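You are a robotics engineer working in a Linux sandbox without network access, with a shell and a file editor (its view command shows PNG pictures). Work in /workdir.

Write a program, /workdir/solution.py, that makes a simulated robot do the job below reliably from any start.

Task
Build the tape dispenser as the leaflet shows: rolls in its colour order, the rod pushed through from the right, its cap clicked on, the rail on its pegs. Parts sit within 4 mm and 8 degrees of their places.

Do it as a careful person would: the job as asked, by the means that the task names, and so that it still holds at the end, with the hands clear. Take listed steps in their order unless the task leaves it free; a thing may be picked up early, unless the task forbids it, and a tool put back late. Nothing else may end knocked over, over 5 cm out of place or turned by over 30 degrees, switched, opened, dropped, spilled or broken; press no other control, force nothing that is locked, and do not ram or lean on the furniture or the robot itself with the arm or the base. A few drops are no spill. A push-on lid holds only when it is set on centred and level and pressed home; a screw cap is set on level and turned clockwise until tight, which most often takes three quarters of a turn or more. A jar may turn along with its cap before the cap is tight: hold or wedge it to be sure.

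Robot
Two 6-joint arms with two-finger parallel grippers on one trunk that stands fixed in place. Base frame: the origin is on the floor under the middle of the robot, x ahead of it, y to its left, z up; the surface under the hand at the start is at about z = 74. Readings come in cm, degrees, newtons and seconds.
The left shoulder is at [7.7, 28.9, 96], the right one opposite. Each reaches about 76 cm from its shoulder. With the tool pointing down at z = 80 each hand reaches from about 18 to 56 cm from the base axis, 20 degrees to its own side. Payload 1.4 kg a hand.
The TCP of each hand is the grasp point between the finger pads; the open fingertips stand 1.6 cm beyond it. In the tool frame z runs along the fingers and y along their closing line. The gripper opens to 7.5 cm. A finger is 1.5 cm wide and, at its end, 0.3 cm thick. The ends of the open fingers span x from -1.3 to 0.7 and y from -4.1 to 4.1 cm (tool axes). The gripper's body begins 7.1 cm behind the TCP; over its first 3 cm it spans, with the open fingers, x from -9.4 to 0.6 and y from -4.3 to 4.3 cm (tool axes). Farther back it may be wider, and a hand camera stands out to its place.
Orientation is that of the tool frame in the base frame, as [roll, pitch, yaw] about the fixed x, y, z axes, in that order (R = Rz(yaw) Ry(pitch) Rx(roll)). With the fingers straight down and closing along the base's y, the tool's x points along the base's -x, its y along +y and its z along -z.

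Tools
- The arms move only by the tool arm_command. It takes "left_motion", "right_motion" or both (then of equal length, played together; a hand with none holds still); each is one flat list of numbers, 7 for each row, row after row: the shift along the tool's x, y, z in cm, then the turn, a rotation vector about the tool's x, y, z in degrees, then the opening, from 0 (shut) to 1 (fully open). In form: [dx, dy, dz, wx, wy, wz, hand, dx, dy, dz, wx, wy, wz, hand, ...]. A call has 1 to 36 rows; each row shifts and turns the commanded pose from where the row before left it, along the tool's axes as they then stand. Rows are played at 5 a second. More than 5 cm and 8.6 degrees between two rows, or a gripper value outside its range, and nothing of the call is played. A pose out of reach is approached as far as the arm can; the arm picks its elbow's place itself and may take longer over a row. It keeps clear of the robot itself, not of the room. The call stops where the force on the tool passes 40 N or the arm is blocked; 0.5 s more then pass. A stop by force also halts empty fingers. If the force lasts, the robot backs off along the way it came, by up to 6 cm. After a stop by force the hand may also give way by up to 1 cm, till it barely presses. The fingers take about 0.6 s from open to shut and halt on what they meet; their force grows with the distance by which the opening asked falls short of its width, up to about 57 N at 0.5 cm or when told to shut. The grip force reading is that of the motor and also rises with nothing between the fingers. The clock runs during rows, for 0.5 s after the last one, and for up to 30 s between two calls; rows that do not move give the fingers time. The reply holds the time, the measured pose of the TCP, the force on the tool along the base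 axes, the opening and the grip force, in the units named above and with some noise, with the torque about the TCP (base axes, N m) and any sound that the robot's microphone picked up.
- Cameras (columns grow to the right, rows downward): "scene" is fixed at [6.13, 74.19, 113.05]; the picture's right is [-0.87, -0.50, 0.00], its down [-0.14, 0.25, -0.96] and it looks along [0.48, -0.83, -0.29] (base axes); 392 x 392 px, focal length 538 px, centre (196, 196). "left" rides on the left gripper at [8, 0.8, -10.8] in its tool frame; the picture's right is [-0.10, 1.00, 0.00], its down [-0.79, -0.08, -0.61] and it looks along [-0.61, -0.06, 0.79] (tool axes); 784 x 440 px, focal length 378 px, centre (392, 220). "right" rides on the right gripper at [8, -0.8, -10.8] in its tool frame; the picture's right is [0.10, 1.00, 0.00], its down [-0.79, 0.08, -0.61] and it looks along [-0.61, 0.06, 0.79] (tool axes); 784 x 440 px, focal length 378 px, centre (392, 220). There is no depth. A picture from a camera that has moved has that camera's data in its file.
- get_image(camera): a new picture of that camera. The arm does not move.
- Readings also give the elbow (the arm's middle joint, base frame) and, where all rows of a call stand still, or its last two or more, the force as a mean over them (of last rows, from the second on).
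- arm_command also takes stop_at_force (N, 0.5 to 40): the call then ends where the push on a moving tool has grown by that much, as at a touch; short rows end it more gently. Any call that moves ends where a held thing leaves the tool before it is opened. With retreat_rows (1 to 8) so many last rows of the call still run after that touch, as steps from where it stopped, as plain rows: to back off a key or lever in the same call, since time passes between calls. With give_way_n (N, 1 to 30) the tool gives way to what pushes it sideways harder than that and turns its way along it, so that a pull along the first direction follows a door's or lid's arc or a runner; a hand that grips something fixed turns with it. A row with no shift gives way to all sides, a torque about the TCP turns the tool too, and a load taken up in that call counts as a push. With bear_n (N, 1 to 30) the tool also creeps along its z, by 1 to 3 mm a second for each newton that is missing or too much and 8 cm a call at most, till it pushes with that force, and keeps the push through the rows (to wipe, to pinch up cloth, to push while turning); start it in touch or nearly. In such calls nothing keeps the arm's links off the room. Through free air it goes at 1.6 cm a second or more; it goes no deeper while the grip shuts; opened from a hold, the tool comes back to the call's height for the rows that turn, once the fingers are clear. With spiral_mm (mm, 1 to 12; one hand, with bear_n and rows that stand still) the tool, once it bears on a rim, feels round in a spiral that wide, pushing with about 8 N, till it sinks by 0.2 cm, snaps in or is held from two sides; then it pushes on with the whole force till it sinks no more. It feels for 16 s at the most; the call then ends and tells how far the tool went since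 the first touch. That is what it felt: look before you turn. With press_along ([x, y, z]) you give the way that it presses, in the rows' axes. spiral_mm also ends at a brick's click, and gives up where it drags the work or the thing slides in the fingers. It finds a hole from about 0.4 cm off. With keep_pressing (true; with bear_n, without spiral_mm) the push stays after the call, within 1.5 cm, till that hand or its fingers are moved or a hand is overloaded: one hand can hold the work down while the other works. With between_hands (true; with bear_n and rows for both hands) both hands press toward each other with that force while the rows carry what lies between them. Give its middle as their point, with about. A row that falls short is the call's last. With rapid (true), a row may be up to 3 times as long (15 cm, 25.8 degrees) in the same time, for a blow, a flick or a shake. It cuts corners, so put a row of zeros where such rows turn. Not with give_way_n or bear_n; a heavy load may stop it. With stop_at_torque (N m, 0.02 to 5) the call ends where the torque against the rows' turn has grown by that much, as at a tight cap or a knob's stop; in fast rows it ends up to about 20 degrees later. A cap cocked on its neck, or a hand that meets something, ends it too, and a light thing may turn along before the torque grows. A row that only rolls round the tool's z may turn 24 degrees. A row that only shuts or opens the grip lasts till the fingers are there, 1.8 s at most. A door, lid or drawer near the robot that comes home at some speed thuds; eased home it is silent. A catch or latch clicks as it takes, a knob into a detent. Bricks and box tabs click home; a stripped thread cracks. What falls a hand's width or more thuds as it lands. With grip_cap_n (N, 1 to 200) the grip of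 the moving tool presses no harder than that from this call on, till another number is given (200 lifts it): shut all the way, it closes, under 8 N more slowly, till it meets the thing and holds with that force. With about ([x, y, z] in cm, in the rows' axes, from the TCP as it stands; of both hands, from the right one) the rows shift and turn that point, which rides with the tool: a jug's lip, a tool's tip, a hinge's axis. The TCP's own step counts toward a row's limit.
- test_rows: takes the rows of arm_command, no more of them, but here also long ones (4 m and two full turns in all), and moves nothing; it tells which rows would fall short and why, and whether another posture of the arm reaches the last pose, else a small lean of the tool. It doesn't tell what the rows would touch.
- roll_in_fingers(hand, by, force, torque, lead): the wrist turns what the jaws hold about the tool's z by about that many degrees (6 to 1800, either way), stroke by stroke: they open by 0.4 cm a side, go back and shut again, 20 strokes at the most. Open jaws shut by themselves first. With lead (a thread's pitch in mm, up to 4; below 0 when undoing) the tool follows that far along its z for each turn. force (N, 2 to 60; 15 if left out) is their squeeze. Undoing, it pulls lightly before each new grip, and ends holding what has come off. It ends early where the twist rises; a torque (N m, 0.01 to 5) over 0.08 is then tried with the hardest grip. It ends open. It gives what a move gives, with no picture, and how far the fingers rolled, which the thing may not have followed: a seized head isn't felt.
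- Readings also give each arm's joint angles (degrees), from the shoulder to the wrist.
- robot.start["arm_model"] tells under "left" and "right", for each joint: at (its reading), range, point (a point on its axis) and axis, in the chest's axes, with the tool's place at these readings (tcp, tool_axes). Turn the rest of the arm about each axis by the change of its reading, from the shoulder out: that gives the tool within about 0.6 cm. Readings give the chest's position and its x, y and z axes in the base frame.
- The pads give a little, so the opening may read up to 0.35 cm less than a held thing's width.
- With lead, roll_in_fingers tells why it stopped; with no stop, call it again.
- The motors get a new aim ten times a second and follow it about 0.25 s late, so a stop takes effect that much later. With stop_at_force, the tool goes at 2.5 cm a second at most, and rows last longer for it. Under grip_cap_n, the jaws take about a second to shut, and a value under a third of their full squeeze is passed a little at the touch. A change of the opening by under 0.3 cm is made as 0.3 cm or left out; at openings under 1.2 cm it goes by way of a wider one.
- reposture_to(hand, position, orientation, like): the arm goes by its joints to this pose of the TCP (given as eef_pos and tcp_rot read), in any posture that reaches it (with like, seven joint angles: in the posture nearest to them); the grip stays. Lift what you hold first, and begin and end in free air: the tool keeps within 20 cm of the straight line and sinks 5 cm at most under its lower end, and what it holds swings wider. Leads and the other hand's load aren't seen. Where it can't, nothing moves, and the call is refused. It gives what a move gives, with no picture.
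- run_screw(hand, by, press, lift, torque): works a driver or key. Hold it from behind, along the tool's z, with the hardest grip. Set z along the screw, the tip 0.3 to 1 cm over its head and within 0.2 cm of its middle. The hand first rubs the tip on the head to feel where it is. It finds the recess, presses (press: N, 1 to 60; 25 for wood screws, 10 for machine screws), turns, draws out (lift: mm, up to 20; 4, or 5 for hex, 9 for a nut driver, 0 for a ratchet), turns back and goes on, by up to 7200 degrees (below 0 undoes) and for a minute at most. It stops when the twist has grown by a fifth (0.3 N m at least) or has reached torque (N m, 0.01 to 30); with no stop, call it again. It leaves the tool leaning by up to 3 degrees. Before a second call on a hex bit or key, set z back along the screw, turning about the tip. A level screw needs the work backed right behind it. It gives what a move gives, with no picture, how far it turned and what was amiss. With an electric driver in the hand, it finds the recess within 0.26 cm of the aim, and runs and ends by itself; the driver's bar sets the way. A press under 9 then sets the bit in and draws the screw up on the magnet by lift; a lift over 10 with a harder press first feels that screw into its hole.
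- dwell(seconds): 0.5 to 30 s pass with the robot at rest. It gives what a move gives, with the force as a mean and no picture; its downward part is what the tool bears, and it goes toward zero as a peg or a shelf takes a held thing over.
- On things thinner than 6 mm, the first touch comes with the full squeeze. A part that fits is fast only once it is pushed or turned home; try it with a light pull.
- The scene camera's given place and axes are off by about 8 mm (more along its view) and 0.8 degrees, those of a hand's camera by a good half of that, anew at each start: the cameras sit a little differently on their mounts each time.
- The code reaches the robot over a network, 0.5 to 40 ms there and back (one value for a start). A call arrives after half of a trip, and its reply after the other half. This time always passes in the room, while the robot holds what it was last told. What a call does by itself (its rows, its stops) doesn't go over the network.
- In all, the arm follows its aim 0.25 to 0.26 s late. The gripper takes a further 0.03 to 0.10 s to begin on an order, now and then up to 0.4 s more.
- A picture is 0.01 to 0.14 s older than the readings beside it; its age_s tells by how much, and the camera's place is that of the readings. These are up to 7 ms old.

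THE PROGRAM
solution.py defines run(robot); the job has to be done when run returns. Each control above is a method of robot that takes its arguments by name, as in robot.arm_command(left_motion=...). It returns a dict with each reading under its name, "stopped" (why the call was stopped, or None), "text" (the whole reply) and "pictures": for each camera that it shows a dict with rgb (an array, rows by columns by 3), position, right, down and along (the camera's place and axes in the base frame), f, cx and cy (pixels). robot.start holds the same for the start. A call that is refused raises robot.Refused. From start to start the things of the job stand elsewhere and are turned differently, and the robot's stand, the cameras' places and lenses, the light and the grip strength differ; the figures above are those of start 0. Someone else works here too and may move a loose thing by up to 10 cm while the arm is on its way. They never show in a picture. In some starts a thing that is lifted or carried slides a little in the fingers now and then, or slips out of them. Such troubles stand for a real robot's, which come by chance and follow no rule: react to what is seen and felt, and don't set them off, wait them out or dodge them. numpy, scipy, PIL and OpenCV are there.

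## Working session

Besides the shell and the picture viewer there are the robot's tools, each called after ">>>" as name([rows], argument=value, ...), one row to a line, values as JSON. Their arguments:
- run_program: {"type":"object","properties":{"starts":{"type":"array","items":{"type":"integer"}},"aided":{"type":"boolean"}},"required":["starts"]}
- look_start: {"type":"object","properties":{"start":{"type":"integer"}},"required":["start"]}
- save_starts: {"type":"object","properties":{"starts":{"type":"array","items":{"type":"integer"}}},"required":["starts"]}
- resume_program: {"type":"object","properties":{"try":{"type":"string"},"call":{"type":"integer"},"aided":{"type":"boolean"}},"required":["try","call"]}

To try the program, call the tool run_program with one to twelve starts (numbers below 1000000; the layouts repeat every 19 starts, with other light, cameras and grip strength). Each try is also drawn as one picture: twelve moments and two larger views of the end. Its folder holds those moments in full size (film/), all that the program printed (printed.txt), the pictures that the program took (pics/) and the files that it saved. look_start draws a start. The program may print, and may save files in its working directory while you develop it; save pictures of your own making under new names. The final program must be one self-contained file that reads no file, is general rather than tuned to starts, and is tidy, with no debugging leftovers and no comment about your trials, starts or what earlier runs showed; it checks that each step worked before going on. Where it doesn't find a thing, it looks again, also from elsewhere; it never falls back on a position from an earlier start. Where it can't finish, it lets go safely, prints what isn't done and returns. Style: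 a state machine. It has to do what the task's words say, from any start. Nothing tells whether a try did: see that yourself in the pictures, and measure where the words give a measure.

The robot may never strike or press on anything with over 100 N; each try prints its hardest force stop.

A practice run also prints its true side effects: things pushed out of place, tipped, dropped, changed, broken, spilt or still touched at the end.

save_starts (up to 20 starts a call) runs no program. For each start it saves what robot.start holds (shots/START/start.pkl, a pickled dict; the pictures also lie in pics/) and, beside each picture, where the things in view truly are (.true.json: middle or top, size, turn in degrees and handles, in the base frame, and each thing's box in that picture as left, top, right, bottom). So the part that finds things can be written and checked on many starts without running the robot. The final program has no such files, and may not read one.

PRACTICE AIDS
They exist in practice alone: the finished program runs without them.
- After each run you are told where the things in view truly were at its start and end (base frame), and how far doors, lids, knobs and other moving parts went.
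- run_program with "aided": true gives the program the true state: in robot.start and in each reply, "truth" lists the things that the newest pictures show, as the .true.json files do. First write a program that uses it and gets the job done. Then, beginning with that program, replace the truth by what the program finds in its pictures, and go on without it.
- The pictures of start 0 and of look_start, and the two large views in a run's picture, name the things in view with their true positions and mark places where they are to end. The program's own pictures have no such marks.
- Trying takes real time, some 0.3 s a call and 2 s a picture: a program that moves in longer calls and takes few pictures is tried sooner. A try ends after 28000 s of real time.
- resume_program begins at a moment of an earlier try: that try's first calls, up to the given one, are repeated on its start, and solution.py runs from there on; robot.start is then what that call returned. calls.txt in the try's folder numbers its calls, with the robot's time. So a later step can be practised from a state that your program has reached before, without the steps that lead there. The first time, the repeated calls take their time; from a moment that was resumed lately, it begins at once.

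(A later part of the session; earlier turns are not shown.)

```bash
cd /workdir && cat src/j_job.py
```

```text
# ---------------------------------------------------------------- the job

# Stations of the left hand, mirrored for the right: distance from the robot, place along the board, yaw and pitch.
BEARINGS = ((26, 26, 0, -5), (27, 34, 0, -5), (27, 18, 10, 0), (32, 38, 0, 0), (30, 42, -20, 0))
SURVEY = ((25, 8, -15, 0), (33, 18, -90, 0), (37, 33, -15, -10), (32, 42, -90, -5), (26, 28, 0, -5))
SEARCH = ((22, 14, -40, -20), (36, 8, 0, -10), (36, 24, -30, -10), (24, 36, 20, -15))
ROD_SHOWN = shift(0, -21, 2) @ ROD_SEAT
SITE_YAW = -5   # spares the right wrist while it holds the rod far out


class Job(Hands):
    """One method for each state."""

    def __init__(self, robot):
        super().__init__(robot)
        self.robot, self.order, self.lookouts = robot, None, []
        self.start = robot.start  #dev
        self.based = self.homed = self.clicked = False
        self.drag, self.inspected, self.faults = 0.0, 0, []
        self.head_grasp = Grasp(0, self.right, pinch((0, -10, -0.4), 90, 40, -12), 2.4, 4.0)
        self.cap_grasp = Grasp(0, self.left, pinch((0, 0.3, -0.4), -90, 45), 2.4, 4.0)

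    def begin(self):
        """Reads from the first pictures how the cameras sit on the hands."""
        for arm in self.arms:
            arm.find_mount(View(self.robot.start["pictures"][arm.hand]), 0.8)
        return "get_bearings"

    def get_bearings(self):
        """Ties both hand cameras to the board, from one station after another till their pictures are clear."""
        self.lookouts = []
        for arm in self.arms:
            for attempt, (x, y, yaw, pitch) in enumerate(BEARINGS):
                pose = shift(x, y * arm.side, 99) @ tool_axes(yaw * arm.side, pitch)
                arm.swing(arm.kin.inverse(pose), opening=OPEN if arm.mount is None else 0)
                if arm.mount is None:
                    arm.find_mount(arm.picture(), 0.8 - 0.04 * attempt)
                view = None if arm.mount is None else self.look(arm)
                if view and view.fixed:
                    self.lookouts.append(view)
                    break
            else:
                raise Trouble("the %s camera does not show its fingers and the board" % arm.hand)
        return "survey"

    def roaming(self):
        """The arms that hold nothing that is built in, or too long to be swung about."""
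        return [arm for arm in self.arms if not arm.load or arm.load.seat is None and arm.load is not self.rod]

    def survey(self):
        """Looks over the whole board with the free hands and finds every part."""
        views, self.lookouts = self.lookouts, []
        for arm in self.roaming():
            self.park(arm)
        for stations, least, margin in ((SURVEY, 0.6, 0), (SEARCH, 0.5, 10)):
            for arm in self.roaming():
                for x, y, yaw, pitch in stations:
                    point = shift(self.spot(x, 0)[0, 3], y * arm.side, 24 if arm.load else 20)
                    with contextlib.suppress(Trouble):
                        posture = self.nearest(arm, point @ tool_axes(yaw * arm.side, pitch))
                        self.travel(arm, posture, None if arm.load else 0)
                        views += [view for view in [self.look(arm)] if view.fixed]
                self.park(arm)
            self.check_parts(views)
            self.search(views, least, margin)
            if not self.lost():
                break
        else:
            raise Trouble("the %s is not to be seen" % self.lost()[0].name)
        self.racks = self.racks or [(Solid(part.rack), flat(*part.pose[:2, 3], yaw_of(part.pose)))
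                                    for part in self.parts if part.rack is not None]

    def read_leaflet(self):
        """Reads the colour order from the leaflet behind the board."""
        stations = (self.right, -14, 30), (self.right, -20, 26), (self.left, -6, 30), (self.left, 10, 34)
        for arm, y, distance in stations:
            self.watch(arm, (24, y, 6), 0, 35, distance, shift())
            self.order = leaflet_order(self.look(arm))
            self.park(arm)
            if self.order:
                return
        raise Trouble("the leaflet cannot be read")

    def check_parts(self, views):
        """Forgets every loose part that is not where it was, nor in the place into which it may have slipped."""
        for part in self.parts:
            loose = part.seat is None or part is self.cap and not self.clicked
            if loose and all(arm.load is not part for arm in self.arms):
                try:
                    if part.seat is None and part.place is not None and self.base.pose is not None:
                        self.check_seat(part, views)
                    elif part.pose is not None:
                        self.relocate(part, views)
                except Trouble:
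                    part.pose = part.seat = part.place = None
                    self.set_base(self.base.pose)

    def site_cost(self, pose):
        """How ill a place suits the work on the base."""
        x, y, _ = apply(inverse(self.left.cal.robot), pose[:3, 3])
        block = BASE.at(pose)[:1]
        room = clearance(block, self.bodies([self.base, self.rail]), 2.5)
        blocked = clearance(block, RAIL.at(self.rail.pose)) < 2.5
        awkward = ((x - 32) / 4) ** 2 + ((y - 2.5) / 2.5) ** 2 + ((yaw_of(pose) - SITE_YAW) / 3) ** 2
        return awkward + (2.5 - room) ** 3 + 1.5 * blocked

    def place_base(self):
        """Brings the base square before the robot with its pegs in front; tells whether it is there."""
        sites = [self.spot(x, y, SITE_YAW) for x in range(28, 40) for y in range(0, 9)]
        costs = [self.site_cost(site) for site in sites]
        site = sites[np.argmin(costs)]
        good = self.site_cost(self.base.pose) < min(costs) + 1.2
        block = BASE.at(self.base.pose if good else site)[:1]
        note("site", site[:3, 3], min(costs), self.site_cost(self.base.pose))  #dev
        if clearance(block, RAIL.at(self.rail.pose)) < (1.8 if good else 2.5):
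            spots = self.free_spots(self.rail, range(22, 46, 2), range(-30, 40, 4), (0, 180), 3.5)
            goals = [(np.dot(apart(pose, self.rail.pose), (0.03, 0.003)) + 0.1 * max(pose[0, 3] - site[0, 3], 0), pose)
                     for pose in spots if clearance(block, RAIL.at(pose), 4) >= 3.5]
            self.convey(self.rail, self.handles(self.rail), sorted(goals, key=first)[:30], 30)
        elif not good:
            self.convey(self.base, self.handles(self.base), [(0, site)], 200)
        else:
            self.based = True

    def set_divider(self):
        """Stands the nearest divider in the rightmost free slot."""
        slot = min(y for y in SLOTS if not any(d.seat is not None and abs(d.seat[1, 3] - y) < 1 for d in self.dividers))
        part = min((d for d in self.dividers if d.seat is None), key=lambda d: d.pose[1, 3])
        seat = shift(AXIS_X, slot, AXIS_Z)
        over = shift(z=3.1) @ seat
        grasps = [Grasp(abs(pitch - 20) / 30, self.left, pinch((0, 0, 0.5), -90, pitch), 5.6, 7.0)
                  for pitch in (5, 20)]
        grasps += [Grasp(9, self.left, pinch((0, 0.2, 1), -90, 52), 5.6, 7.2)]   # for one that lies flat
        grasp = self.choose(part, grasps, [self.base.pose @ seat])
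        arm = grasp.arm
        self.take(part, grasp, 30, 2.5)
        part.place = seat
        self.travel(arm, arm.joints(self.base.pose @ shift(z=0.5) @ over @ grasp.tool))
        for aside in (shift(y=y) for y in (0, 0, 0.15, -0.15, 0.28, -0.28)):
            self.poise(arm, lambda: self.base.pose @ aside @ over, box((-2.8, 2.8), (0,), (-3.7, 0)), (0.1, 0.08, 0.3))
            if self.guide(arm, [shift(z=-0.15) @ aside @ seat], 2.5)[2] < 0.7:
                break
            self.guide(arm, [aside @ over], 3)
        else:
            raise Trouble("the divider does not go into its slot")
        self.let_go(arm, 5)
        self.check_seat(part, [self.look(arm)])

    def set_roll(self):
        """Opens the gap between two loose dividers with a corner of the next roll, and lowers it into its cradle."""
        part, y = next((roll, y) for colour, y in zip(self.order[::-1], CRADLES[::-1]) for roll in self.rolls
                       if roll.name.startswith(colour) and roll.seat is None)

        def cornered(aside, height, tilt):
            return shift(AXIS_X, y + aside, TOP + height) @ spin(X, tilt) @ shift(0, 1.25, 2.2)

        over, low = cornered(-0.45, 0.7, 20), cornered(-1.25, -3.3, 0)
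        grasps = [Grasp(abs(pitch - 8) / 30, self.right, pinch((0, 0, 1.35), 0, pitch), 2.5, 4.2)
                  for pitch in (-5, 8, 20, 35)]
        grasp = self.choose(part, grasps, [self.base.pose @ over, self.base.pose @ low])
        arm = grasp.arm
        self.take(part, grasp, 15, 2.5)
        part.place = shift(AXIS_X, y, ROLL_Z)
        self.travel(arm, arm.joints(self.base.pose @ shift(z=0.7) @ over @ grasp.tool))
        for push in (2.1, 2.4, 2.7):
            self.poise(arm, lambda: self.base.pose @ over, [(0, -1.25, -2.2)], (0.25, 0.15, 0.25))
            opening = [cornered(-0.45, -0.55, 20), cornered(0.2 - push, -0.55, 20),
                       cornered(-push, -0.55, 0), cornered(-push, -1.3, 0)]
            if self.guide(arm, opening, 2.5)[2] < 0.6 and self.guide(arm, [cornered(-1.25, -2, 0), low], 2.5)[2] < 0.6:
                break
            arm.line(shift(z=TOP + 3.5 - (arm.pose @ arm.hold)[2, 3]) @ arm.pose)
        else:
            raise Trouble("the %s does not go between its dividers" % part.name)
        self.let_go(arm, 3)
        self.check_seat(part, [self.look(arm)])

    def row(self):
        """The built-in dividers from right to left."""
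        return sorted(self.dividers, key=lambda part: part.place[1, 3])

    def take_rod(self):
        """The left hand holds the rod while the right changes from a grasp that reaches it to one that threads it."""
        if self.left.load is not self.rod:
            grasps = [Grasp((20 - pitch + roll) / 40, self.right, pinch((0, -9.8, -0.5), 90, pitch, roll), 2.4, 4.0)
                      for pitch in (0, 10, 20) for roll in (0, 10)]
            grasp = self.choose(self.rod, grasps, [self.base.pose @ ROD_SHOWN])
            self.take(self.rod, grasp, 200, 3)
            self.travel(self.right, self.right.joints(self.base.pose @ ROD_SHOWN @ grasp.tool))
            self.sight_load(self.right, [self.look(self.right)])
            self.rod.spread = CARRIED
            self.seize(self.rod, Grasp(0, self.left, pinch((0, 7.5, -0.9), -90, 25), 1.0, 3.5), 200)
        if self.right.load:
            self.let_go(self.right, 3)
        self.seize(self.rod, self.head_grasp, 200)
        self.let_go(self.left, 3)

    def aim_rod(self):
        """Lines the rod up with the holes and feels its tip into the first."""
        arm, divider, before = self.right, self.row()[0], shift(y=-20.6) @ ROD_SEAT
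        self.travel(arm, arm.joints(self.base.pose @ shift(0, -1, 0.5) @ before @ arm.grasp.tool))
        for height in (0, 0.18, -0.18):
            arm.hold = inverse(arm.grasp.tool)   # each try measures it afresh
            self.observe(self.left, (AXIS_X, -10, AXIS_Z), -10, 20, 22)
            self.poise(arm, lambda: self.base.pose @ shift(divider.seat[0, 3] - AXIS_X, 0, height) @ before,
                       [(0, 10.7, 0), (0, -9.7, 0)], [(0.12, 0.4, 0.12), (0.3, 0.4, 0.3)], 1.5 * Y, self.left)
            tru(self, "poised")  #dev
            if self.drive_rod(-18.5, divider, 4, height=height).short < 0.45:
                break
            self.guide(arm, [before], 3)
            self.let_go(self.left, 2.8)
        else:
            raise Trouble("the rod misses the first hole")
        self.rod.seat, self.rod.place, self.rod.spread = inverse(self.base.pose) @ self.rod.pose, ROD_SEAT, THREADED

    def steady(self, part):
        """Pinches a built-in divider by its top, which stands it upright."""
        arm = self.left
        grasp = Grasp(0, arm, pinch((0, 0, 2.5), 0, 10), 0.5, 3.0)
        if arm.load is not part:
            if arm.load:
                self.let_go(arm, 2.8)
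            self.travel(arm, arm.joints(self.base.pose @ shift(z=2.8) @ part.place @ grasp.tool), grasp.opening)
            self.track_base([self.look(arm)])
            upright = self.base.pose @ part.place
            lean = (apply(part.pose, 4.5 * Z) - apply(upright, 4.5 * Z))[:2]
            self.close_on(part, grasp, upright @ grasp.tool, shift(*lean, 2.8), 200)
            tru(self, "steady")  #dev

    def bear(self, arm, seat, sign=1):
        """A push, or pull, along the rod by the hand that holds its head or its cap."""
        middle = apply(arm.hold, (0, -9.7 if arm.load is self.rod else 0, 0))
        return Push(arm, self.base.pose @ seat @ inverse(arm.hold), middle, -sign * arm.side * self.base.pose[:3, 1])

    def sight_hands(self):
        """Looks where the base and the held parts have got to."""
        self.track_base([self.look(arm, free=not arm.load) for arm in self.arms])
        for arm in self.arms:
            if arm.load:
                self.check_grip(arm)
        tru(self, "relaxed")  #dev
        note("rod at", difference(self.base.pose @ ROD_SEAT, self.rod.pose) * [1, 1, 1, 57, 57, 57])  #dev

    def drive_rod(self, depth, divider, most, known=0.0, height=-0.05):
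        """Moves the rod to so far beyond its seat while the left hand bears down on a divider, and so on the base."""
        self.steady(divider)
        sign = np.sign(depth - self.rod_depth())
        down = self.base.pose[:3, :3] @ unit(np.array([0, -0.3 * sign, -1]))
        weight = Weight(self.left, self.left.pose, self.left.hold[:3, 3], down)
        press = Press(self.bear(self.right, shift(z=height) @ ROD_SEAT, sign), weight, 4)
        press.close(sign * depth, 1.5, most, known)
        self.sight_hands()
        return press

    def rod_depth(self):
        return (inverse(self.base.pose @ ROD_SEAT) @ self.rod.pose)[1, 3]

    def holes_passed(self):
        return int((SLOTS < ROD_SEAT[1, 3] + self.rod_depth() + 9.8).sum())

    def push_rod(self):
        """Pushes the rod through one more hole. It sits tight, and would lever a loose divider out of its slot."""
        self.hold_end(self.rod)
        passed, row = self.holes_passed(), self.row()
        depth, most = SLOTS[-1 - passed] + 1.7 - 10.7 - ROD_SEAT[1, 3], self.drag + 6 if passed else 26
        for divider in (row[max(passed - 1, 0)], row[passed]):
            press = self.drive_rod(depth, divider, most, self.drag)
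            if self.holes_passed() > passed:
                self.drag = self.drag if passed else press.force
                return
            if passed:
                self.drive_rod(depth - 2.8, divider, most)
        raise Trouble("the rod does not go through a hole")

    def home_rod(self):
        """Pushes the rod a little too far, since drawing it back rights the divider that it has dragged over."""
        self.hold_end(self.rod)
        for divider, extra in zip(self.row()[4:], (2, 5)):
            self.drive_rod(0.55, divider, self.drag + extra, self.drag)
            if self.rod_depth() > -0.15:
                break
        else:
            raise Trouble("the rod does not go home")
        for _ in range(2):
            if self.rod_depth() > 0.12:
                self.right.line(shift(*-(0.1 + self.rod_depth()) * self.base.pose[:3, 1]) @ self.right.pose, free=False)
                self.sight_hands()
        self.let_go(self.right, 3)
        self.let_go(self.left, 3)
        self.homed = True

    def headroom(self, arm, seat):
        """How far short of its seat the load must stop for the fingers to stay off the outer dividers."""
        outer = [body for y in SLOTS[[0, -1]] for body in DIVIDER.at(shift(AXIS_X, y, AXIS_Z))]
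        return next(short for short in np.arange(0, 8, 0.1) if short > 7.8 or clearance(
            finger_solids(shift(y=arm.side * short) @ seat @ inverse(arm.hold), arm.width), outer, 0.1) >= 0.1)

    def hold_end(self, part):
        """Takes the built-in rod by its head, or its cap, with the hand leaning away from the dividers."""
        grasp = self.head_grasp if part is self.rod else self.cap_grasp
        arm = grasp.arm
        if arm.load is part and self.headroom(arm, part.place) < 0.45:
            return
        if arm.load:
            self.let_go(arm, 3)
        self.seize(part, grasp, 200 if part is self.rod else 50)

    def rod_end(self):
        """The pose of the cap when it is home on the rod, as the rod lies in the last hole."""
        x, _, z = self.row()[-1].seat[:3, 3]
        return shift(x, CAP_SEAT[1, 3] + self.rod_depth(), z)

    def set_cap(self):
        """Slides the cap onto the rod's tip."""
        grasps = [Grasp(abs(36 - pitch) / 20, self.left, pinch((0, 0.35, pitch / 100 - 0.5), -90, pitch), 2.4, 4.0)
                  for pitch in (32, 36)]
        grasp = self.choose(self.cap, grasps, [self.base.pose @ CAP_SEAT])
        arm, before = grasp.arm, shift(y=2.4)
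        self.hold_end(self.rod)
        self.take(self.cap, grasp, 50, 3)
        self.travel(arm, arm.joints(self.base.pose @ shift(0, 2.5, 0.5) @ before @ self.rod_end() @ grasp.tool))
        for aside in (shift(x, 0, z) for x, z in ((0, 0.18), (0, 0.38), (0, -0.1), (0.25, 0.2), (-0.25, 0.2))):
            self.poise(arm, lambda: self.base.pose @ before @ aside @ self.rod_end(), [(0, -1.1, 0)],
                       (0.08, 0.3, 0.08), -1.5 * Y)
            tru(self, "poised")  #dev
            depth = -max(self.headroom(arm, CAP_SEAT) - 0.5 - self.rod_depth(), 0.2)
            if self.press_cap(aside @ self.rod_end(), depth, 10).short < 0.7:
                break
            self.guide(arm, [before @ self.rod_end()], 3)
        else:
            raise Trouble("the cap does not slide onto the rod")
        self.cap.seat, self.cap.place, self.cap.spread = inverse(self.base.pose) @ self.cap.pose, CAP_SEAT, CAPPED

    def press_cap(self, seat, depth, most):
        press = Press(self.bear(self.left, seat), self.bear(self.right, shift(y=self.rod_depth()) @ ROD_SEAT))
        press.close(depth, 1.4, most)
        self.clicked = press.snapped
        self.sight_hands()
        return press

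    def click_cap(self):
        """Presses cap and head toward each other till the cap is heard to click."""
        self.hold_end(self.rod)
        self.hold_end(self.cap)
        self.press_cap(self.rod_end(), 1.5, 32)
        if not self.clicked:
            raise Trouble("the cap does not click")

    def rail_grasp(self, arm, pitch, gap):
        """A grasp by the rail's top, with the pads over its middle."""
        tool = pinch((0, -(0.125 + 0.075 * pitch) * arm.side, 0.55), -90 * arm.side, pitch)
        return Grasp(pitch / 30 + 3 - gap, arm, tool, 1.4, gap)

    def turn_rail(self):
        """One hand takes the fallen rail by an end and holds it upright in the air, where the other takes it over."""
        grasps = [Grasp(0, arm, spin(Y, -90) @ pinch((0.2, 7 * arm.side, -0.35), yaw * arm.side, pitch), 2.9, 4.6)
                  for arm in self.arms for yaw, pitch in ((90, -20), (90, 0), (-90, 20))]
        grasp = self.choose(self.rail, grasps, [])
        arm = grasp.arm
        self.take(self.rail, grasp, 200, 3)
        shown = shift(z=15) @ self.spot(38, -3 * arm.side, -40 * arm.side) @ spin(Y, 15)
        self.travel(arm, arm.joints(shown @ grasp.tool))
        self.check_grip(arm)
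        self.rail.spread = CARRIED
        self.seize(self.rail, self.rail_grasp(self.other(arm), 15, 3.4), 40)
        self.let_go(arm, 3, way=-arm.pose[:3, 2])
        self.park(arm)

    def set_rail(self):
        """Lowers the rail onto its pegs, watched from the side by the other hand."""
        grasps = [self.rail_grasp(arm, pitch, gap) for arm in self.arms for pitch in (5, 15) for gap in (3.0, 2.1)]
        grasp = self.choose(self.rail, grasps, [self.base.pose @ RAIL_SEAT])
        arm, watcher, over = grasp.arm, self.other(grasp.arm), shift(z=1.9) @ RAIL_SEAT
        self.take(self.rail, grasp, 40, 2.5)
        self.rail.place = RAIL_SEAT
        self.travel(arm, arm.joints(self.base.pose @ shift(-1.5, 0, 1) @ over @ grasp.tool))
        self.observe(watcher, (PEG_X, PEG_Y * watcher.side, 4), -55 * watcher.side, 35, 25)
        holes = box((0,), (-PEG_Y, PEG_Y), (-1.3,))
        for aside in (shift(x, y) for x, y in ((0, 0), (0, 0), (0, 0.12), (0, -0.12), (0.12, 0), (-0.12, 0))):
            self.poise(arm, lambda: self.base.pose @ aside @ over, holes, (0.08, 0.08, 0.25), watcher=watcher)
            tru(self, "poised")  #dev
            if self.guide(arm, [shift(z=0.1) @ aside @ RAIL_SEAT], 2)[2] < 0.4:
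                break
            self.guide(arm, [aside @ over], 3)
        else:
            raise Trouble("the rail misses its pegs")
        tru(self, "down")  #dev
        push = Push(arm, self.base.pose @ RAIL_SEAT @ inverse(arm.hold), arm.hold[:3, 3], -Z)
        for most in (4, 10, 18):
            Press(push).close(0.5, 2, most)
            if push.depth > -0.35:
                break
        else:
            self.guide(arm, [over], 3)
            raise Trouble("the rail does not go down on its pegs")
        self.let_go(arm, 4, 2.0)
        self.check_seat(self.rail, [self.look(arm), self.look(watcher)])

    def misplaced(self, arm):
        """Measures from above all that is built in, and tells which parts are not seen to sit in their places."""
        views, parts = [self.observe(arm, (-1.3, 0, AXIS_Z), 0, 5, 26)], set()
        self.track_base(views)
        tru(self, "inspect")  #dev
        for part in self.parts:
            if part.seat is not None:
                fit = self.fit_seat(part, views)
                far, angle = apart(self.base.pose @ part.place, fit.pose)
                note("final", part.name, difference(self.base.pose @ part.place, fit.pose) * [1, 1, 1, 57, 57, 57], fit.support, fit.count)  #dev
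                if fit.support > 0.5 and part in self.rolls:
                    self.book(part, fit.pose)
                least, tilt = (0.75, 2.5) if part is self.rail else (0.5, 8)   # a rail on one peg hardly tilts
                if fit.support < least or far > 0.4 or angle > tilt:
                    parts.add(part)
        return parts

    def askew(self, divider):
        """Whether a divider leans, or has let a roll stray toward it."""
        gap = min(abs(roll.seat[1, 3] - divider.place[1, 3]) for roll in self.rolls)
        return apart(divider.seat, divider.place)[1] > 2.5 or gap < PITCH / 2 - 0.3

    def inspect(self):
        """Stands leaning dividers upright, which centres the rolls too; what one camera doubts, the other looks at."""
        for arm in self.arms:
            if arm.load:
                self.let_go(arm, 4)
        self.park(self.right)
        untouched, doubtful = self.row(), self.misplaced(self.left)
        while any(map(self.askew, untouched)):
            divider = next(filter(self.askew, untouched))
            untouched.remove(divider)
            self.steady(divider)
            self.let_go(self.left, 2.8)
            doubtful = self.misplaced(self.left)
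        self.park(self.left)
        if doubtful:
            doubtful &= self.misplaced(self.right)
            self.park(self.right)
        if self.rail in doubtful:
            self.rail.pose = self.rail.seat = self.rail.place = None
            raise Trouble("the rail does not sit on both pegs")
        self.faults = ["the %s is not seen to sit in its place" % part.name for part in self.parts if part in doubtful]
        self.inspected = self.built_in()

    def lift_clear(self, arm):
        if self.height(arm, arm.q) < 10:
            arm.line(shift(z=10.5 - self.height(arm, arm.q)) @ arm.pose)

    def recover(self):
        """Frees the hands of what is lost or built in, but for a rod that needs support, and lifts them clear."""
        for arm in self.arms:
            if arm.load and not self.holds(arm):
                if arm.load.seat is None and self.other(arm).load is not arm.load:
                    arm.load.pose = None
                arm.load = None
                arm.grip(arm.grasp.opening)
        for arm in self.arms:
            if arm.load and arm.load.seat is not None and (arm.load is not self.rod or self.homed):
                self.let_go(arm, 4)
        if self.left.load and self.left.load is self.right.load:
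            self.let_go(self.left, 4)
        for arm in self.roaming():
            self.lift_clear(arm)
        return "survey"

    def give_up(self):
        """Sets down what the hands still carry, and lifts them clear."""
        for arm in self.arms:
            try:
                if arm.load and arm.load.seat is None:
                    self.put_down(arm)
            except (Trouble, self.robot.Refused) as trouble:
                print("put_down: %s" % trouble)
            try:
                if arm.load:
                    self.let_go(arm, 4)
                self.lift_clear(arm)
            except (Trouble, self.robot.Refused) as trouble:
                print("lift_clear: %s" % trouble)

    def built_in(self):
        return sum(part.seat is not None for part in self.parts)

    def next_state(self):
        if not self.order:
            return "read_leaflet"
        if not self.based:
            return "place_base"
        for state, parts in (("set_divider", self.dividers), ("set_roll", self.rolls)):
            if any(part.seat is None for part in parts):
                return state
        if self.rod.seat is None:
            ready = self.right.load is self.rod and self.right.grasp is self.head_grasp and not self.left.load
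            return "aim_rod" if ready else "take_rod"
        if not self.homed:
            return "push_rod" if self.holes_passed() < 5 else "home_rod"
        if self.cap.seat is None:
            return "set_cap"
        if not self.clicked:
            return "click_cap"
        if self.inspected != self.built_in():
            return "inspect"
        if self.rail.seat is None:
            lie = next((arm.hold for arm in self.arms if arm.load is self.rail), self.rail.pose)
            return "set_rail" if abs(lie[2, 2]) > 0.7 else "turn_rail"
        return None

    def undone(self):
        steps = ["the %s is not built in" % part.name for part in self.parts[1:] if part.seat is None]
        steps += ["the rod is not home"] * (not self.homed) + ["the cap is not clicked on"] * (not self.clicked)
        return list(dict.fromkeys(steps + self.faults))

    def run(self, state="begin"):
        """Goes from state to state till all is done, or till one stage has taken too many tries."""
        tries = collections.Counter()
        while state:
            checkpoint(self, state)  #dev
            stage = self.built_in()
            tries[stage] += 1
            if tries[stage] > 32 or tries[stage, "troubles"] > 6:
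                self.give_up()
                break
            try:
                state = getattr(self, state)() or self.next_state()
            except (Trouble, self.robot.Refused) as trouble:
                note("TROUBLE", state, trouble)  #dev
                print("%s: %s" % (state, trouble))
                tries[stage, "troubles"] += 1
                state = "recover" if state != "get_bearings" else state
        print("Not done: %s." % "; ".join(self.undone()) if self.undone() else "The dispenser is built.")


def run(robot):
    Job(robot).run()
```

```bash
cd /workdir && cat src/i_hands.py
```

```text
# ---------------------------------------------------------------- handling parts

Grasp = collections.namedtuple("Grasp", "cost arm tool width opening")


def pinch(point, yaw, pitch, roll=0.0):
    """The tool's pose with the middle between its fingertips at a point."""
    return shift(*point) @ spin(Y, -roll) @ tool_axes(yaw, pitch) @ shift(z=-1.6)


def first(option):
    return option[0]


class Hands(Scene):
    """Taking, carrying and setting down."""

    def effort(self, grasp, pose):
        """How awkward it is to hold a part at this pose, and a little over it."""
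        tool = pose @ grasp.tool
        postures = [grasp.arm.joints(shift(z=z) @ tool) for z in (0, 4) if tool[2, 2] < -0.5]
        return sum(map(grasp.arm.strain, postures)) if postures and all(q is not None for q in postures) else np.inf

    def fits_round(self, grasp, pose):
        """Whether the open hand has room round a part that lies at this pose."""
        q = grasp.arm.joints(pose @ grasp.tool)
        return self.room(grasp.arm, q, grasp.opening, alone=True, enough=0.5) > 0.03

    def approaches(self, grasp, poses):
        """Those of the poses at which a hand can take a part like that, with their cost, the easiest first."""
        options = sorted(((self.effort(grasp, pose) + 4 * (1 - pose[2, 2]), pose) for pose in poses), key=first)
        return ((cost, pose) for cost, pose in options if cost < np.inf and self.fits_round(grasp, pose))

    def choose(self, part, grasps, goals):
        """The easiest grasp that serves where the part lies and at all the goals; failing one, it is laid down anew."""
        for arm in self.arms:
            if arm.load is part:
                return arm.grasp
        grasps = [grasp._replace(cost=grasp.cost + sum(self.effort(grasp, goal) for goal in goals)) for grasp in grasps]
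        grasps = [grasp for grasp in grasps if grasp.cost < np.inf]
        for _ in range(3 if grasps else 0):
            options = [(cost + grasp.cost, pose, grasp)
                       for grasp in grasps for cost, pose in self.approaches(grasp, part.alike())]
            if options:
                _, part.pose, grasp = min(options, key=first)
                note("chose", part.name, grasp.arm.hand, _, grasp.cost)  #dev
                return grasp
            spots = itertools.islice(self.handy_spots(part, grasps), 200 if part.round else 30)
            self.convey(part, self.handles(part), list(spots), 15)
        raise Trouble("no hand can take the %s as it lies" % part.name)

    def handy_spots(self, part, grasps):
        """Free spots, with their cost and the best first, at and round which one of the grasps can take the part."""
        spots = self.spots(part, range(27, 50, 2), range(-27, 40, 3), range(0, 360, 15))
        costs = [min(self.effort(grasp, spot) for grasp in grasps) + 0.02 * apart(spot, part.pose)[0] for spot in spots]
        for cost, spot in sorted(zip(costs, spots), key=first):
            about = [shift(*way) @ spot for way in box((-0.5, 0.5), (-0.5, 0.5), (0,))]
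            if cost < np.inf and self.is_free(part, spot, 1.5) and all(
                    any(any(self.approaches(grasp, [pose])) for grasp in grasps) for pose in about):
                yield cost, spot

    def handles(self, part):
        """All the grasps by which a loose part can be moved about or tipped over."""
        def either_way(cost, point, yaw, pitches, width, opening):
            return [Grasp(cost + abs(pitch) / 60, arm, pinch(point, yaw + turned, pitch), width, opening)
                    for arm in self.arms for turned in (0, 180) for pitch in pitches]

        def fallen(rest, grasps):
            return [grasp._replace(tool=inverse(rest) @ grasp.tool) for grasp in grasps]

        if part is self.base:
            across = [grasp for y in CRADLES[1:4]
                      for grasp in either_way(abs(y) / 3, (AXIS_X, y, DECK + 0.45), 90, (0, 20, 35), 4.94, 6.6)]
            return across + either_way(1.5, (-0.4, 0, DECK + 0.45), 0, (0, 20, 35), 2.5, 3.0)
        if part is self.rail:
            return (either_way(0, (0, 0, 0), 90, (-10, 10, 30), 1.4, 3.2)
                    + fallen(spin(Y, 90), either_way(0, (0.2, 0, -0.35), 90, (-10, 10, 30), 2.9, 4.6)))
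        if part is self.rod:
            return either_way(0, (0, -3, -0.6), 90, (0, 20), 1.0, 3.0)
        if part is self.cap:
            return (either_way(0, (0, 0, -0.4), 90, (10,), 2.4, 4.0)
                    + either_way(0, (0, 0, 0), 90, (-40, 50, 90), 2.4, 4.0))
        if part in self.rolls:
            return (either_way(0, (0, 0, 1.35), 0, (0, 20, 40), 2.5, 4.2)
                    + either_way(0, (0, 0, 0), 90, (-40, 50, 90), 4.4, 6.2))
        edges = [grasp for pitch in (0, -15, 15)
                 for grasp in either_way(0, (0, 0, abs(pitch) / 100 - 0.13), 90, (pitch,), 5.6, 7.2)]
        return fallen(spin(X, 90), edges) + either_way(0, (0, 0, 0.8), 0, (-40, 0, 50, 90), 0.5, 3.0)

    def slid(self, part, fit, views):
        """Whether a long part fits better farther along its length, which its sides do not tell."""
        rivals = (self.fit(part, fit.pose @ shift(y=steps * PITCH), ALONG, views) for steps in (-3, -2, -1, 1, 2, 3))
        long = part in (self.base, self.rod, self.rail) and self.lies(part)
        rivals = list(rivals) if long else []  #dev
        if long: note("slid", fit.evidence, *[rival.evidence for rival in rivals])  #dev
        return long and any(rival.evidence > fit.evidence + 10 for rival in rivals)

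    def lies(self, part):
        return part.seat is None and all(arm.load is not part for arm in self.arms)

    def relocate(self, part, views, leeway=2.0):
        """Corrects the pose of a part that is within some leeway of where it was thought to be."""
        if part.seat is not None:
            self.track_base(views)
        adrift = not any(view.fixed for view in views)
        fit = self.fit(part, part.pose, np.hypot(part.spread, ADRIFT if adrift else 0), views)
        note("relocate", part.name, difference(part.pose, fit.pose) * [1, 1, 1, 57, 57, 57], fit.support, fit.count)  #dev
        if fit.support < 0.5 and fit.count < 25:   # hidden, or all but
            return
        if fit.support < 0.5 or apart(part.pose, fit.pose)[0] > leeway + adrift or self.slid(part, fit, views):
            raise Trouble("the %s is not where it was" % part.name)
        if part is self.base:
            self.set_base(fit.pose)
        self.book(part, fit.pose)

    def track_base(self, views):
        """Follows the base and the lean of its dividers, as far as these pictures show them."""
        def fit_all(spread):
            base = self.fit(self.base, self.base.pose, spread, views)
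            return [base] + [self.fit_seat(part, views, base.pose if base.sure else None) for part in dividers]

        def evidence(fits):
            return sum(fit.evidence for fit in fits)

        dividers = [part for part in self.dividers if part.seat is not None]
        fits = fit_all(STILL)
        if fits[0].support < 0.75:
            moved = fit_all(self.base.spread)
            if moved[0].sure and evidence(moved) > evidence(fits) + 10:
                fits = moved
        note("track", difference(self.base.pose, fits[0].pose)[[0, 1, 5]] * [1, 1, 57], fits[0].support, fits[0].count)  #dev
        LOG[-1] += " " + " ".join("%.1f/%.2f" % (np.degrees(rotvec(f.pose[:3, :3])[0]), f.support) for f in fits[1:])  #dev
        if evidence(fits) < 0:
            raise Trouble("the base is not where it was")
        if fits[0].sure:
            self.set_base(fits[0].pose)
        for part, fit in zip(dividers, fits[1:]):
            if fit.sure:
                self.book(part, fit.pose)

    def seize(self, part, grasp, force):
        """Closes a hand on a part, from above and after a last look at it."""
        arm = grasp.arm
        top = max(highest(part.shape.at(part.pose)), 1.5)
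        rise = shift(z=top + 1.5 - lowest(finger_solids(part.pose @ grasp.tool, 0)))
        for _ in range(3):
            self.travel(arm, arm.joints(rise @ part.pose @ grasp.tool), grasp.opening)
            self.relocate(part, [self.look(arm)], 0.7 if self.lies(part) else 2.5)
            if apart(arm.pose, rise @ part.pose @ grasp.tool)[0] < 2:
                break
        return self.close_on(part, grasp, part.pose @ grasp.tool, rise, force)

    def close_on(self, part, grasp, tool, rise, force):
        arm = grasp.arm
        arm.arrive(rise @ tool)
        arm.line(tool, free=False)
        note("at grasp", difference(tool, arm.pose) * [1, 1, 1, 57, 57, 57])  #dev
        if arm.pose[2, 3] - tool[2, 3] > 0.45 or apart(tool, arm.pose)[0] > (0.5 if part.seat is None else 0.8):
            arm.line(rise @ tool)
            raise Trouble("the fingers did not get round the %s" % part.name)
        for _ in range(3):
            miss = difference(np.eye(4), inverse(tool) @ arm.pose) * [1, 0, 1, 0, 1, 0]
            arm.grip(0, force)
            if arm.width < grasp.width + 0.2:
                break
            note("too wide", arm.width)  #dev
            arm.grip(grasp.opening)   # the fingertips have closed on the rack
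            arm.line(shift(z=0.2) @ arm.pose, free=False)
        arm.load, arm.hold, arm.grasp = part, inverse(grasp.tool @ nudge(np.eye(4), miss)), grasp
        note("gripped", arm.width, arm.reply[arm.hand + '_grip_force'], difference(tool, arm.pose) * [1, 1, 1, 57, 57, 57])  #dev
        self.check_grip(arm)
        arm.lag.doubt(0.5)
        return tool

    def take(self, part, grasp, force, lift):
        arm = grasp.arm
        if arm.load is part:
            return
        if not self.other(arm).load:
            self.park(self.other(arm))
        tool = self.seize(part, grasp, force)
        arm.origin = part.pose
        arm.reach(shift(z=lift) @ tool, 0.5)
        note("lifted", arm.width, difference(shift(z=lift) @ tool, arm.pose) * [1, 1, 1, 57, 57, 57], arm.reply[arm.hand + "_wrist_force"])  #dev
        self.check_grip(arm)

    def holds(self, arm):
        return max(arm.grasp.width - 0.55, 0.1) < arm.width < arm.grasp.width + 0.35

    def check_grip(self, arm):
        self.book(arm.load, arm.pose @ arm.hold)
        if not self.holds(arm):
            raise Trouble("the %s is not in the fingers" % arm.load.name)

    def let_go(self, arm, distance, opening=None, way=Z):
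        """Opens the fingers a little and draws the hand away."""
        self.book(arm.load, arm.pose @ arm.hold)
        arm.relax()
        arm.grip(opening or arm.grasp.opening)
        arm.lag.doubt(0.5)
        arm.load = None
        arm.line(shift(*distance * way) @ arm.pose)

    def sight_load(self, arm, views):
        """Corrects how the load sits in the fingers."""
        axes = arm.hold[:3, :3].T ** 2
        spread = np.r_[axes @ (0.35, 0.12, 0.35), axes @ (2, 5, 2)]
        fit = self.fit(arm.load, arm.pose @ arm.hold, spread, views, inverse(arm.hold)[:3, 3])
        note("hold", difference(arm.pose @ arm.hold, fit.pose) * [1, 1, 1, 57, 57, 57], fit.support, fit.count)  #dev
        if fit.support < 0.5:
            raise Trouble("the %s does not show in the fingers" % arm.load.name)
        arm.hold, arm.load.pose = inverse(arm.pose) @ fit.pose, fit.pose

    def poise(self, arm, goal, points, tolerance, way=-1.5 * Z, watcher=None):
        """Brings the load by eye to a pose, asked for anew after each look, until these points of it are right.

        Later corrections go only half the way, so that the hand does not chase the scatter of its looks.
        """
        def miss(aim):
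            return np.abs((apply(inverse(aim) @ arm.pose @ arm.hold, points) - points) / tolerance).max()

        for attempt in range(8):
            self.check_grip(arm)
            views = [self.look(arm)] + ([self.look(watcher)] if watcher else [])
            self.sight_load(arm, views)
            self.track_base(views)
            note("poise", (apply(inverse(goal()) @ arm.pose @ arm.hold, points) - points).ravel())  #dev
            if attempt and miss(goal()) < 1.1 + 0.07 * attempt ** 2:
                return
            aim = nudge(goal(), difference(goal(), arm.load.pose) * (0.5 if attempt > 1 else 0))
            for _ in range(6):
                arm.arrive(aim @ inverse(arm.hold), way)
                note("  trim", miss(aim), 0)  #dev
                if miss(aim) < 0.9:
                    break
        raise Trouble("the %s cannot be held steady over its place" % arm.load.name)

    def guide(self, arm, seats, speed):
        """Leads the load through poses on the base, and tells by how much it misses the last."""
        poses = [arm.pose] + [self.base.pose @ seat @ inverse(arm.hold) for seat in seats]
        steps = [step for a, b in zip(poses, poses[1:]) for step in between(a, b, speed)]
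        arm.follow(arm.through(poses[:1] + steps), free=False)
        miss = difference(self.base.pose @ seats[-1], arm.pose @ arm.hold)
        note("guided", miss * [1, 1, 1, 57, 57, 57])  #dev
        return miss[:3]

    def fit_seat(self, part, views, base=None):
        """How a part sits near its place on the base."""
        expected = (self.base.pose if base is None else base) @ part.place
        if part in self.dividers:
            return self.fit(part, expected, LEAN, views, HINGE)
        return self.fit(part, expected, CRADLED if part in self.rolls else SEATED, views)

    def check_seat(self, part, views):
        """Looks whether a part sits in its place on the base, and books it as built in."""
        self.track_base(views)
        fit = self.fit_seat(part, views)
        far, angle = apart(self.base.pose @ part.place, fit.pose)
        note("seated", part.name, difference(self.base.pose @ part.place, fit.pose) * [1, 1, 1, 57, 57, 57], fit.support, fit.count)  #dev
        if fit.support < 0.5 or far > (0.6 if part in self.rolls else 0.45) or angle > 8:
            raise Trouble("the %s does not sit in its place" % part.name)
        part.pose, part.seat = fit.pose, inverse(self.base.pose) @ fit.pose

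    def carriage(self, part, grasp, start, goal):
        """The lowest clear way of a part to a goal on the mat, as a list of its poses."""
        arm, way, up = grasp.arm, goal[:3, 3] - start[:3, 3], start[:3, :3] @ goal[2, :3]
        tilt = unit(cross(up, Z)) * np.arccos(min(up[2], 1))
        short = wrap(yaw_of(goal @ inverse(frame(turn(tilt)) @ start)))
        for height, angle in itertools.product((2.2, 3.2, 4.8, 6.4, 9.2), (short, short - np.copysign(360, short))):
            count = int(max(np.linalg.norm(way) / 1.2, (abs(angle) + np.degrees(np.linalg.norm(tilt))) / 4)) + 4
            poses = [frame(turn(np.radians(s * angle) * Z) @ turn(s * tilt) @ start[:3, :3],
                           start[:3, 3] + s * way + height * Z) for s in np.linspace(0, 1, count)]
            path = [arm.joints(pose @ grasp.tool) for pose in poses]
            if all(q is not None for q in path) and np.abs(np.diff(path, axis=0)).max() < 15 and all(
                    self.room(arm, q, grasp.width, (part, inverse(grasp.tool)), True, 1.4) > 1.3 for q in path[::2]):
                return poses
        return None

    def spots(self, part, xs, ys, yaws, rest=None):
        """Poses in which a part lies on the mat; what can roll stays away from the rim."""
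        rest = frame((part.laid() if rest is None else rest)[:3, :3])
        rest[2, 3] = -lowest(part.shape.at(rest))
        poses = [self.spot(x, y, yaw) @ rest for x, y, yaw in itertools.product(xs, ys, yaws)]
        bounds = BOARD + 0.5 - 4 * part.round
        return [pose for pose in poses if (np.abs(apply(pose, part.shape.points)[:, :2]) < bounds).all()]

    def is_free(self, part, pose, gap):
        return clearance(part.shape.at(pose)[:2], self.bodies([part]) + [self.leaflet], gap) >= gap

    def free_spots(self, part, xs, ys, yaws, gap, rest=None):
        return [pose for pose in self.spots(part, xs, ys, yaws, rest) if self.is_free(part, pose, gap)]

    def put_down(self, arm):
        """Puts the load back where it was taken from, or else on a free spot."""
        part, grasp = arm.load, arm.grasp._replace(tool=inverse(arm.hold))
        spots = self.free_spots(part, range(26, 46, 4), range(-32, 33, 8), (yaw_of(part.pose),), 2)
        for pose in [arm.origin] * (arm.origin is not None) + spots:
            reached = self.effort(grasp, pose) < np.inf
            if reached and (pose is arm.origin or self.fits_round(grasp, shift(z=0.2) @ pose)):
                with contextlib.suppress(Trouble):
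                    self.travel(arm, arm.joints(shift(z=4) @ pose @ grasp.tool))
                    arm.arrive(shift(z=2) @ pose @ grasp.tool)
                    arm.line(pose @ grasp.tool, free=False)
                    return
        arm.line(shift(z=-self.height(arm, arm.q)) @ arm.pose, free=False, stop_at_force=20)

    def convey(self, part, grasps, goals, force):
        """Carries a part to the cheapest (cost, pose) goal, or to a stop from where another grasp gets there."""
        def stops():
            onward, lie = np.min([costs for costs, _ in ends], axis=0), min(itertools.chain(*starts), key=first)[1]
            xs = range(31 if part.round else 28, 46, 3)
            for pose in self.free_spots(part, xs, range(-30, 32, 4), range(0, 360, 30), 1.2, lie):
                there = efforts(pose)
                cramped = part.round and 6 - clearance(part.shape.at(pose), self.bodies([part]), 6)
                yield there + (there + onward).min() + 0.03 * apart(pose, goals[0][1])[0] + cramped, pose

        def efforts(pose):
            return np.array([grasp.cost / 2 + self.effort(grasp, pose) for grasp in grasps])

        starts = [list(self.approaches(grasp, part.alike())) for grasp in grasps]
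        ends = [(cost + efforts(pose), pose) for cost, pose in goals]
        for targets in (ends, stops()) if goals and any(starts) else ():
            options = [(before + cost + grasp.cost / 2 + part.round * apart(start, goal)[1] / 30, grasp, start, goal)
                       for costs, goal in targets for cost, grasp, ways in zip(costs, grasps, starts) if cost < np.inf
                       for before, start in ways]
            roomy = (option for option in sorted(options, key=first)[:800] if self.fits_round(option[1], option[3]))
            for _, grasp, start, goal in itertools.islice(roomy, 25):
                poses = self.carriage(part, grasp, start, goal)
                if poses:
                    note("convey", part.name, grasp.arm.hand, _, grasp.cost, grasp.width, goal[:3, 3], yaw_of(goal), poses[0][2, 3])  #dev
                    part.pose = start
                    return self.carry(part, grasp, poses, goal, force)
        raise Trouble("there is no way to carry the %s" % part.name)

    def carry(self, part, grasp, poses, goal, force):
        """Carries a part in short stretches, so as to feel in time what it meets; then it is put back."""
        arm, unloaded = grasp.arm, grasp.arm.lag.at(0)
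        try:
            self.take(part, grasp, force, poses[0][2, 3] - part.pose[2, 3])
            path = arm.through([pose @ grasp.tool for pose in poses])
            for stretch in np.array_split(path, len(path) // 7 + 1):
                arm.follow(stretch)
                self.check_grip(arm)
            arm.reach(poses[-1] @ grasp.tool, 0.4)
        except Trouble:
            if arm.load and self.holds(arm):
                self.put_down(arm)
                self.let_go(arm, 4)
            raise
        arm.line(goal @ grasp.tool, free=False)
        arm.lag.bias = unloaded
        note("down", difference(goal @ grasp.tool, arm.pose) * [1, 1, 1, 57, 57, 57])  #dev
        self.let_go(arm, 4)
        _, _, part.spread = min(part.rests[::-1], key=lambda rest: np.linalg.norm(np.abs(rest[0][2]) - np.abs(goal[2])))
        part.pose = goal
        self.relocate(part, [self.look(arm)])
```

```bash
cd /workdir && cut -c1-200 runs/117_start508/log.txt | head -120
```

```text
chose rail left 0.17 0.17
look 0 left True [-0.08  0.03 -0.13] 974.60
relocate rail [ 0.   -0.03  0.    0.    0.   -0.03] 1.00 115
slid 57.50 19.00 30.50 42.50 52.50 37.50 28.00
at grasp [-0.05  0.04 -0.05  0.07 -0.11  0.01]
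gripped 1.37 34.00 [-0.12  0.08 -0.11  0.26 -0.02  0.22]
lifted 1.37 [ 0.04 -0.13 -0.03 -0.14 -0.08 -0.21] [0.0, 0.0, -2.8]
STOP None time: 989.0
left_eef_pos: [23.33, 13.12, 87.59]
left_tcp_rot: [-140.1, -7.4, 83.5]
left_wrist_force: [0.0, 1.2, -1.4]
left_ft_torque: [-0.07, -0.02, 0.03]
left_gripper_width: 4.45
left_grip_force: 0.0
== survey call 629 t 989.00
look 1 left True [-0.08 -0.08 -0.05] 999.00
look 2 left True [-0.16 -0.1   0.05] 1003.50
look 3 left True [-0.03 -0.17  0.04] 1008.30
look 4 left True [-0.01 -0.02 -0.05] 1013.10
look 5 left True [ 0.02 -0.14 -0.02] 1018.40
look 6 right True [-0.1  -0.12  0.05] 1024.10
look 7 right True [-0.09 -0.08  0.06] 1028.70
look 8 right True [ 0.03 -0.05  0.12] 1033.20
look 9 right True [-0.07 -0.11  0.04] 1037.80
look 10 right True [ 0.07 -0.16  0.02] 1043.20
relocate base [-0.06  0.    0.    0.    0.    0.09] 0.91 1309
slid 533.50 -245.00 -116.50 84.50 84.00 -29.00 -105.50
found rail [-13.89  21.36   0.7 ] -0.50 0.91 0.75
== inspect call 652 t 1045.70
look 11 left True [-0.08 -0.05 -0.03] 1052.30
track [ 0.05 -0.   -0.01] 0.82 221 -0.3/1.00 -0.3/0.99 1.7/0.89 -0.1/0.97 0.3/0.97 5.8/0.85
final pink roll [-0.08  0.01 -0.    0.04 -0.   -0.06] 0.95 20
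final yellow roll [-0.11 -0.    0.01  0.02 -0.   -0.1 ] 1.00 32
final green roll [-0.08  0.2  -0.04 -0.16  0.01 -0.82] 1.00 40
final blue roll [-0.08  0.21 -0.03  0.07 -0.   -0.03] 1.00 54
final purple roll [-0.08  0.23 -0.02 -0.19  0.02 -0.17] 1.00 49
final rod [-0.12 -0.18 -0.03  1.37 -0.1  -0.48] 1.00 24
final cap [ 0.11 -0.05  0.07  0.08 -0.01  0.01] 0.18 66
final divider [ 0.07  0.02  0.01 -0.29  0.09 -0.26] 1.00 66
final divider [ 0.05  0.02 -0.02 -0.25 -0.   -0.16] 0.99 99
final divider [ 0.08 -0.12  0.06  1.72 -0.02 -0.64] 0.89 102
final divider [ 0.01  0.01  0.01 -0.12  0.03  0.02] 0.97 99
final divider [ 0.01 -0.02 -0.02  0.27 -0.06 -0.22] 0.97 99
final divider [-0.03 -0.31 -0.02  5.78 -0.38  0.04] 0.87 98
look 12 left True [-0.05 -0.1  -0.05] 1054.90
track [-0.07  0.02 -0.01] 0.94 82 -0.1/1.00 0.1/0.98 0.0/0.69 -0.3/0.91 0.7/1.00 3.1/0.82
at grasp [-0.04 -0.13  0.04  0.39  0.09 -0.34]
gripped 0.42 53.90 [-0.05 -0.09 -0.13  0.36 -0.11 -0.29]
look 13 left True [-0.04 -0.07 -0.01] 1065.40
track [ 0.08 -0.03 -0.09] 0.75 216 -0.3/1.00 -0.3/0.99 1.0/0.88 -0.1/0.96 -0.1/0.98 4.2/0.86
final pink roll [-0.09  0.01 -0.01  0.12 -0.01 -0.18] 0.95 20
final yellow roll [-0.13  0.01  0.    0.2  -0.02 -0.01] 1.00 48
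final green roll [-0.09  0.21 -0.04 -0.23  0.02 -0.51] 1.00 37
final blue roll [-0.08  0.22 -0.03 -0.22  0.02 -0.16] 1.00 54
final purple roll [-0.09  0.24 -0.02 -0.39  0.03 -0.24] 1.00 50
final rod [-0.1  -0.11 -0.04  1.47 -0.11 -0.43] 1.00 24
final cap [ 0.11  0.03  0.07  0.04 -0.   -0.  ] 0.19 62
final divider [ 0.07  0.02  0.01 -0.28  0.1  -0.17] 1.00 62
final divider [ 0.05  0.03 -0.01 -0.33  0.02 -0.07] 0.99 99
final divider [ 0.13 -0.07  0.09  1.02  0.18 -0.46] 0.87 103
final divider [ 0.04  0.01  0.02 -0.15  0.06  0.11] 0.96 101
final divider [ 0.01  0.   -0.02 -0.06 -0.03 -0.18] 0.98 99
final divider [-0.05 -0.2  -0.01  4.21 -0.21  0.26] 0.86 98
look 14 right True [-0.11 -0.11 -0.06] 1076.20
track [-0.02  0.02  0.13] 0.90 196 -0.4/0.99 -0.2/0.99 5.6/0.66 -0.0/0.97 -0.1/0.99 6.7/0.65
final pink roll [-0.07  0.   -0.01  0.08 -0.01 -0.12] 0.67 18
final yellow roll [-0.1   0.01  0.    0.06 -0.   -0.08] 1.00 18
final green roll [-0.08  0.31  0.01  0.16 -0.01 -0.19] 1.00 27
final blue roll [-0.1   0.23  0.01  0.09 -0.01  0.1 ] 1.00 56
final purple roll [-0.1   0.25  0.   -0.09  0.01 -0.25] 1.00 54
final rod [-0.12 -0.08 -0.04  1.46 -0.1  -0.51] 1.00 31
final cap [ 0.   -0.01  0.   -0.01  0.    0.  ] 0.12 52
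final divider [-0.04  0.04 -0.01 -0.42 -0.01 -0.12] 0.99 75
final divider [ 0.03  0.05 -0.01 -0.22  0.02 -0.05] 0.99 113
final divider [-0.13 -0.26 -0.01  5.54 -0.3   0.12] 0.66 100
final divider [ 0.17  0.    0.11 -0.    0.35  0.01] 0.97 103
final divider [-0.    0.01 -0.03 -0.05 -0.07 -0.15] 0.99 103
final divider [-0.02 -0.34 -0.02  6.62 -0.25  0.43] 0.65 99
== turn_rail call 668 t 1081.80
TROUBLE turn_rail there is no way to carry the rail
== recover call 668 t 1081.80
== survey call 668 t 1081.80
look 15 left True [-0.06 -0.09 -0.04] 1099.50
look 16 left True [-0.14 -0.09  0.02] 1104.00
look 17 left True [-0.02 -0.17  0.04] 1108.80
look 18 left True [-0.   -0.05 -0.02] 1113.50
look 19 left True [ 0.04 -0.18 -0.02] 1118.90
look 20 right True [-0.09 -0.14  0.03] 1124.60
look 21 right True [-0.09 -0.06  0.06] 1129.20
look 22 right True [ 0.07 -0.06  0.12] 1133.90
look 23 right True [-0.06 -0.07  0.02] 1138.50
look 24 right True [ 0.07 -0.16  0.04] 1143.90
relocate base [-0.04 -0.01  0.    0.    0.   -0.04] 0.89 1300
slid 512.00 -255.00 -127.50 62.50 104.50 -15.00 -108.50
relocate rail [ 0.    0.    0.   -0.   -0.    0.01] 1.00 243
slid 120.50 -62.00 8.50 52.00 54.00 23.50 -10.00
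== turn_rail call 690 t 1146.40
TROUBLE turn_rail there is no way to carry the rail
== recover call 690 t 1146.40
== survey call 690 t 1146.40
look 25 left True [-0.08 -0.08 -0.03] 1165.50
look 26 left True [-0.11 -0.09  0.01] 1170.10
look 27 left True [-0.02 -0.16  0.02] 1174.70
look 28 left True [ 0.03 -0.   -0.03] 1179.20
look 29 left True [ 0.06 -0.11 -0.03] 1184.60
look 30 right True [-0.1  -0.08  0.01] 1190.30
look 31 right True [-0.08 -0.09  0.04] 1194.80
look 32 right True [ 0.04 -0.05  0.11] 1199.60
look 33 right True [-0.04 -0.08  0.01] 1204.20
look 34 right True [ 0.08 -0.16  0.01] 1209.50
relocate base [ 0.   -0.    0.    0.    0.   -0.01] 0.89 1284
slid 506.00 -277.50 -136.50 55.00 102.50 -12.50 -103.00
relocate rail [-0.    0.    0.   -0.    0.    0.03] 1.00 235
slid 116.50 -67.00 4.00 48.50 51.50 24.50 -4.50
== turn_rail call 712 t 1212.10
TROUBLE turn_rail there is no way to carry the rail
== recover call 712 t 1212.10
== survey call 712 t 1212.10
look 35 left True [-0.09 -0.09 -0.05] 1230.90
look 36 left True [-0.15 -0.09  0.06] 1235.50
```

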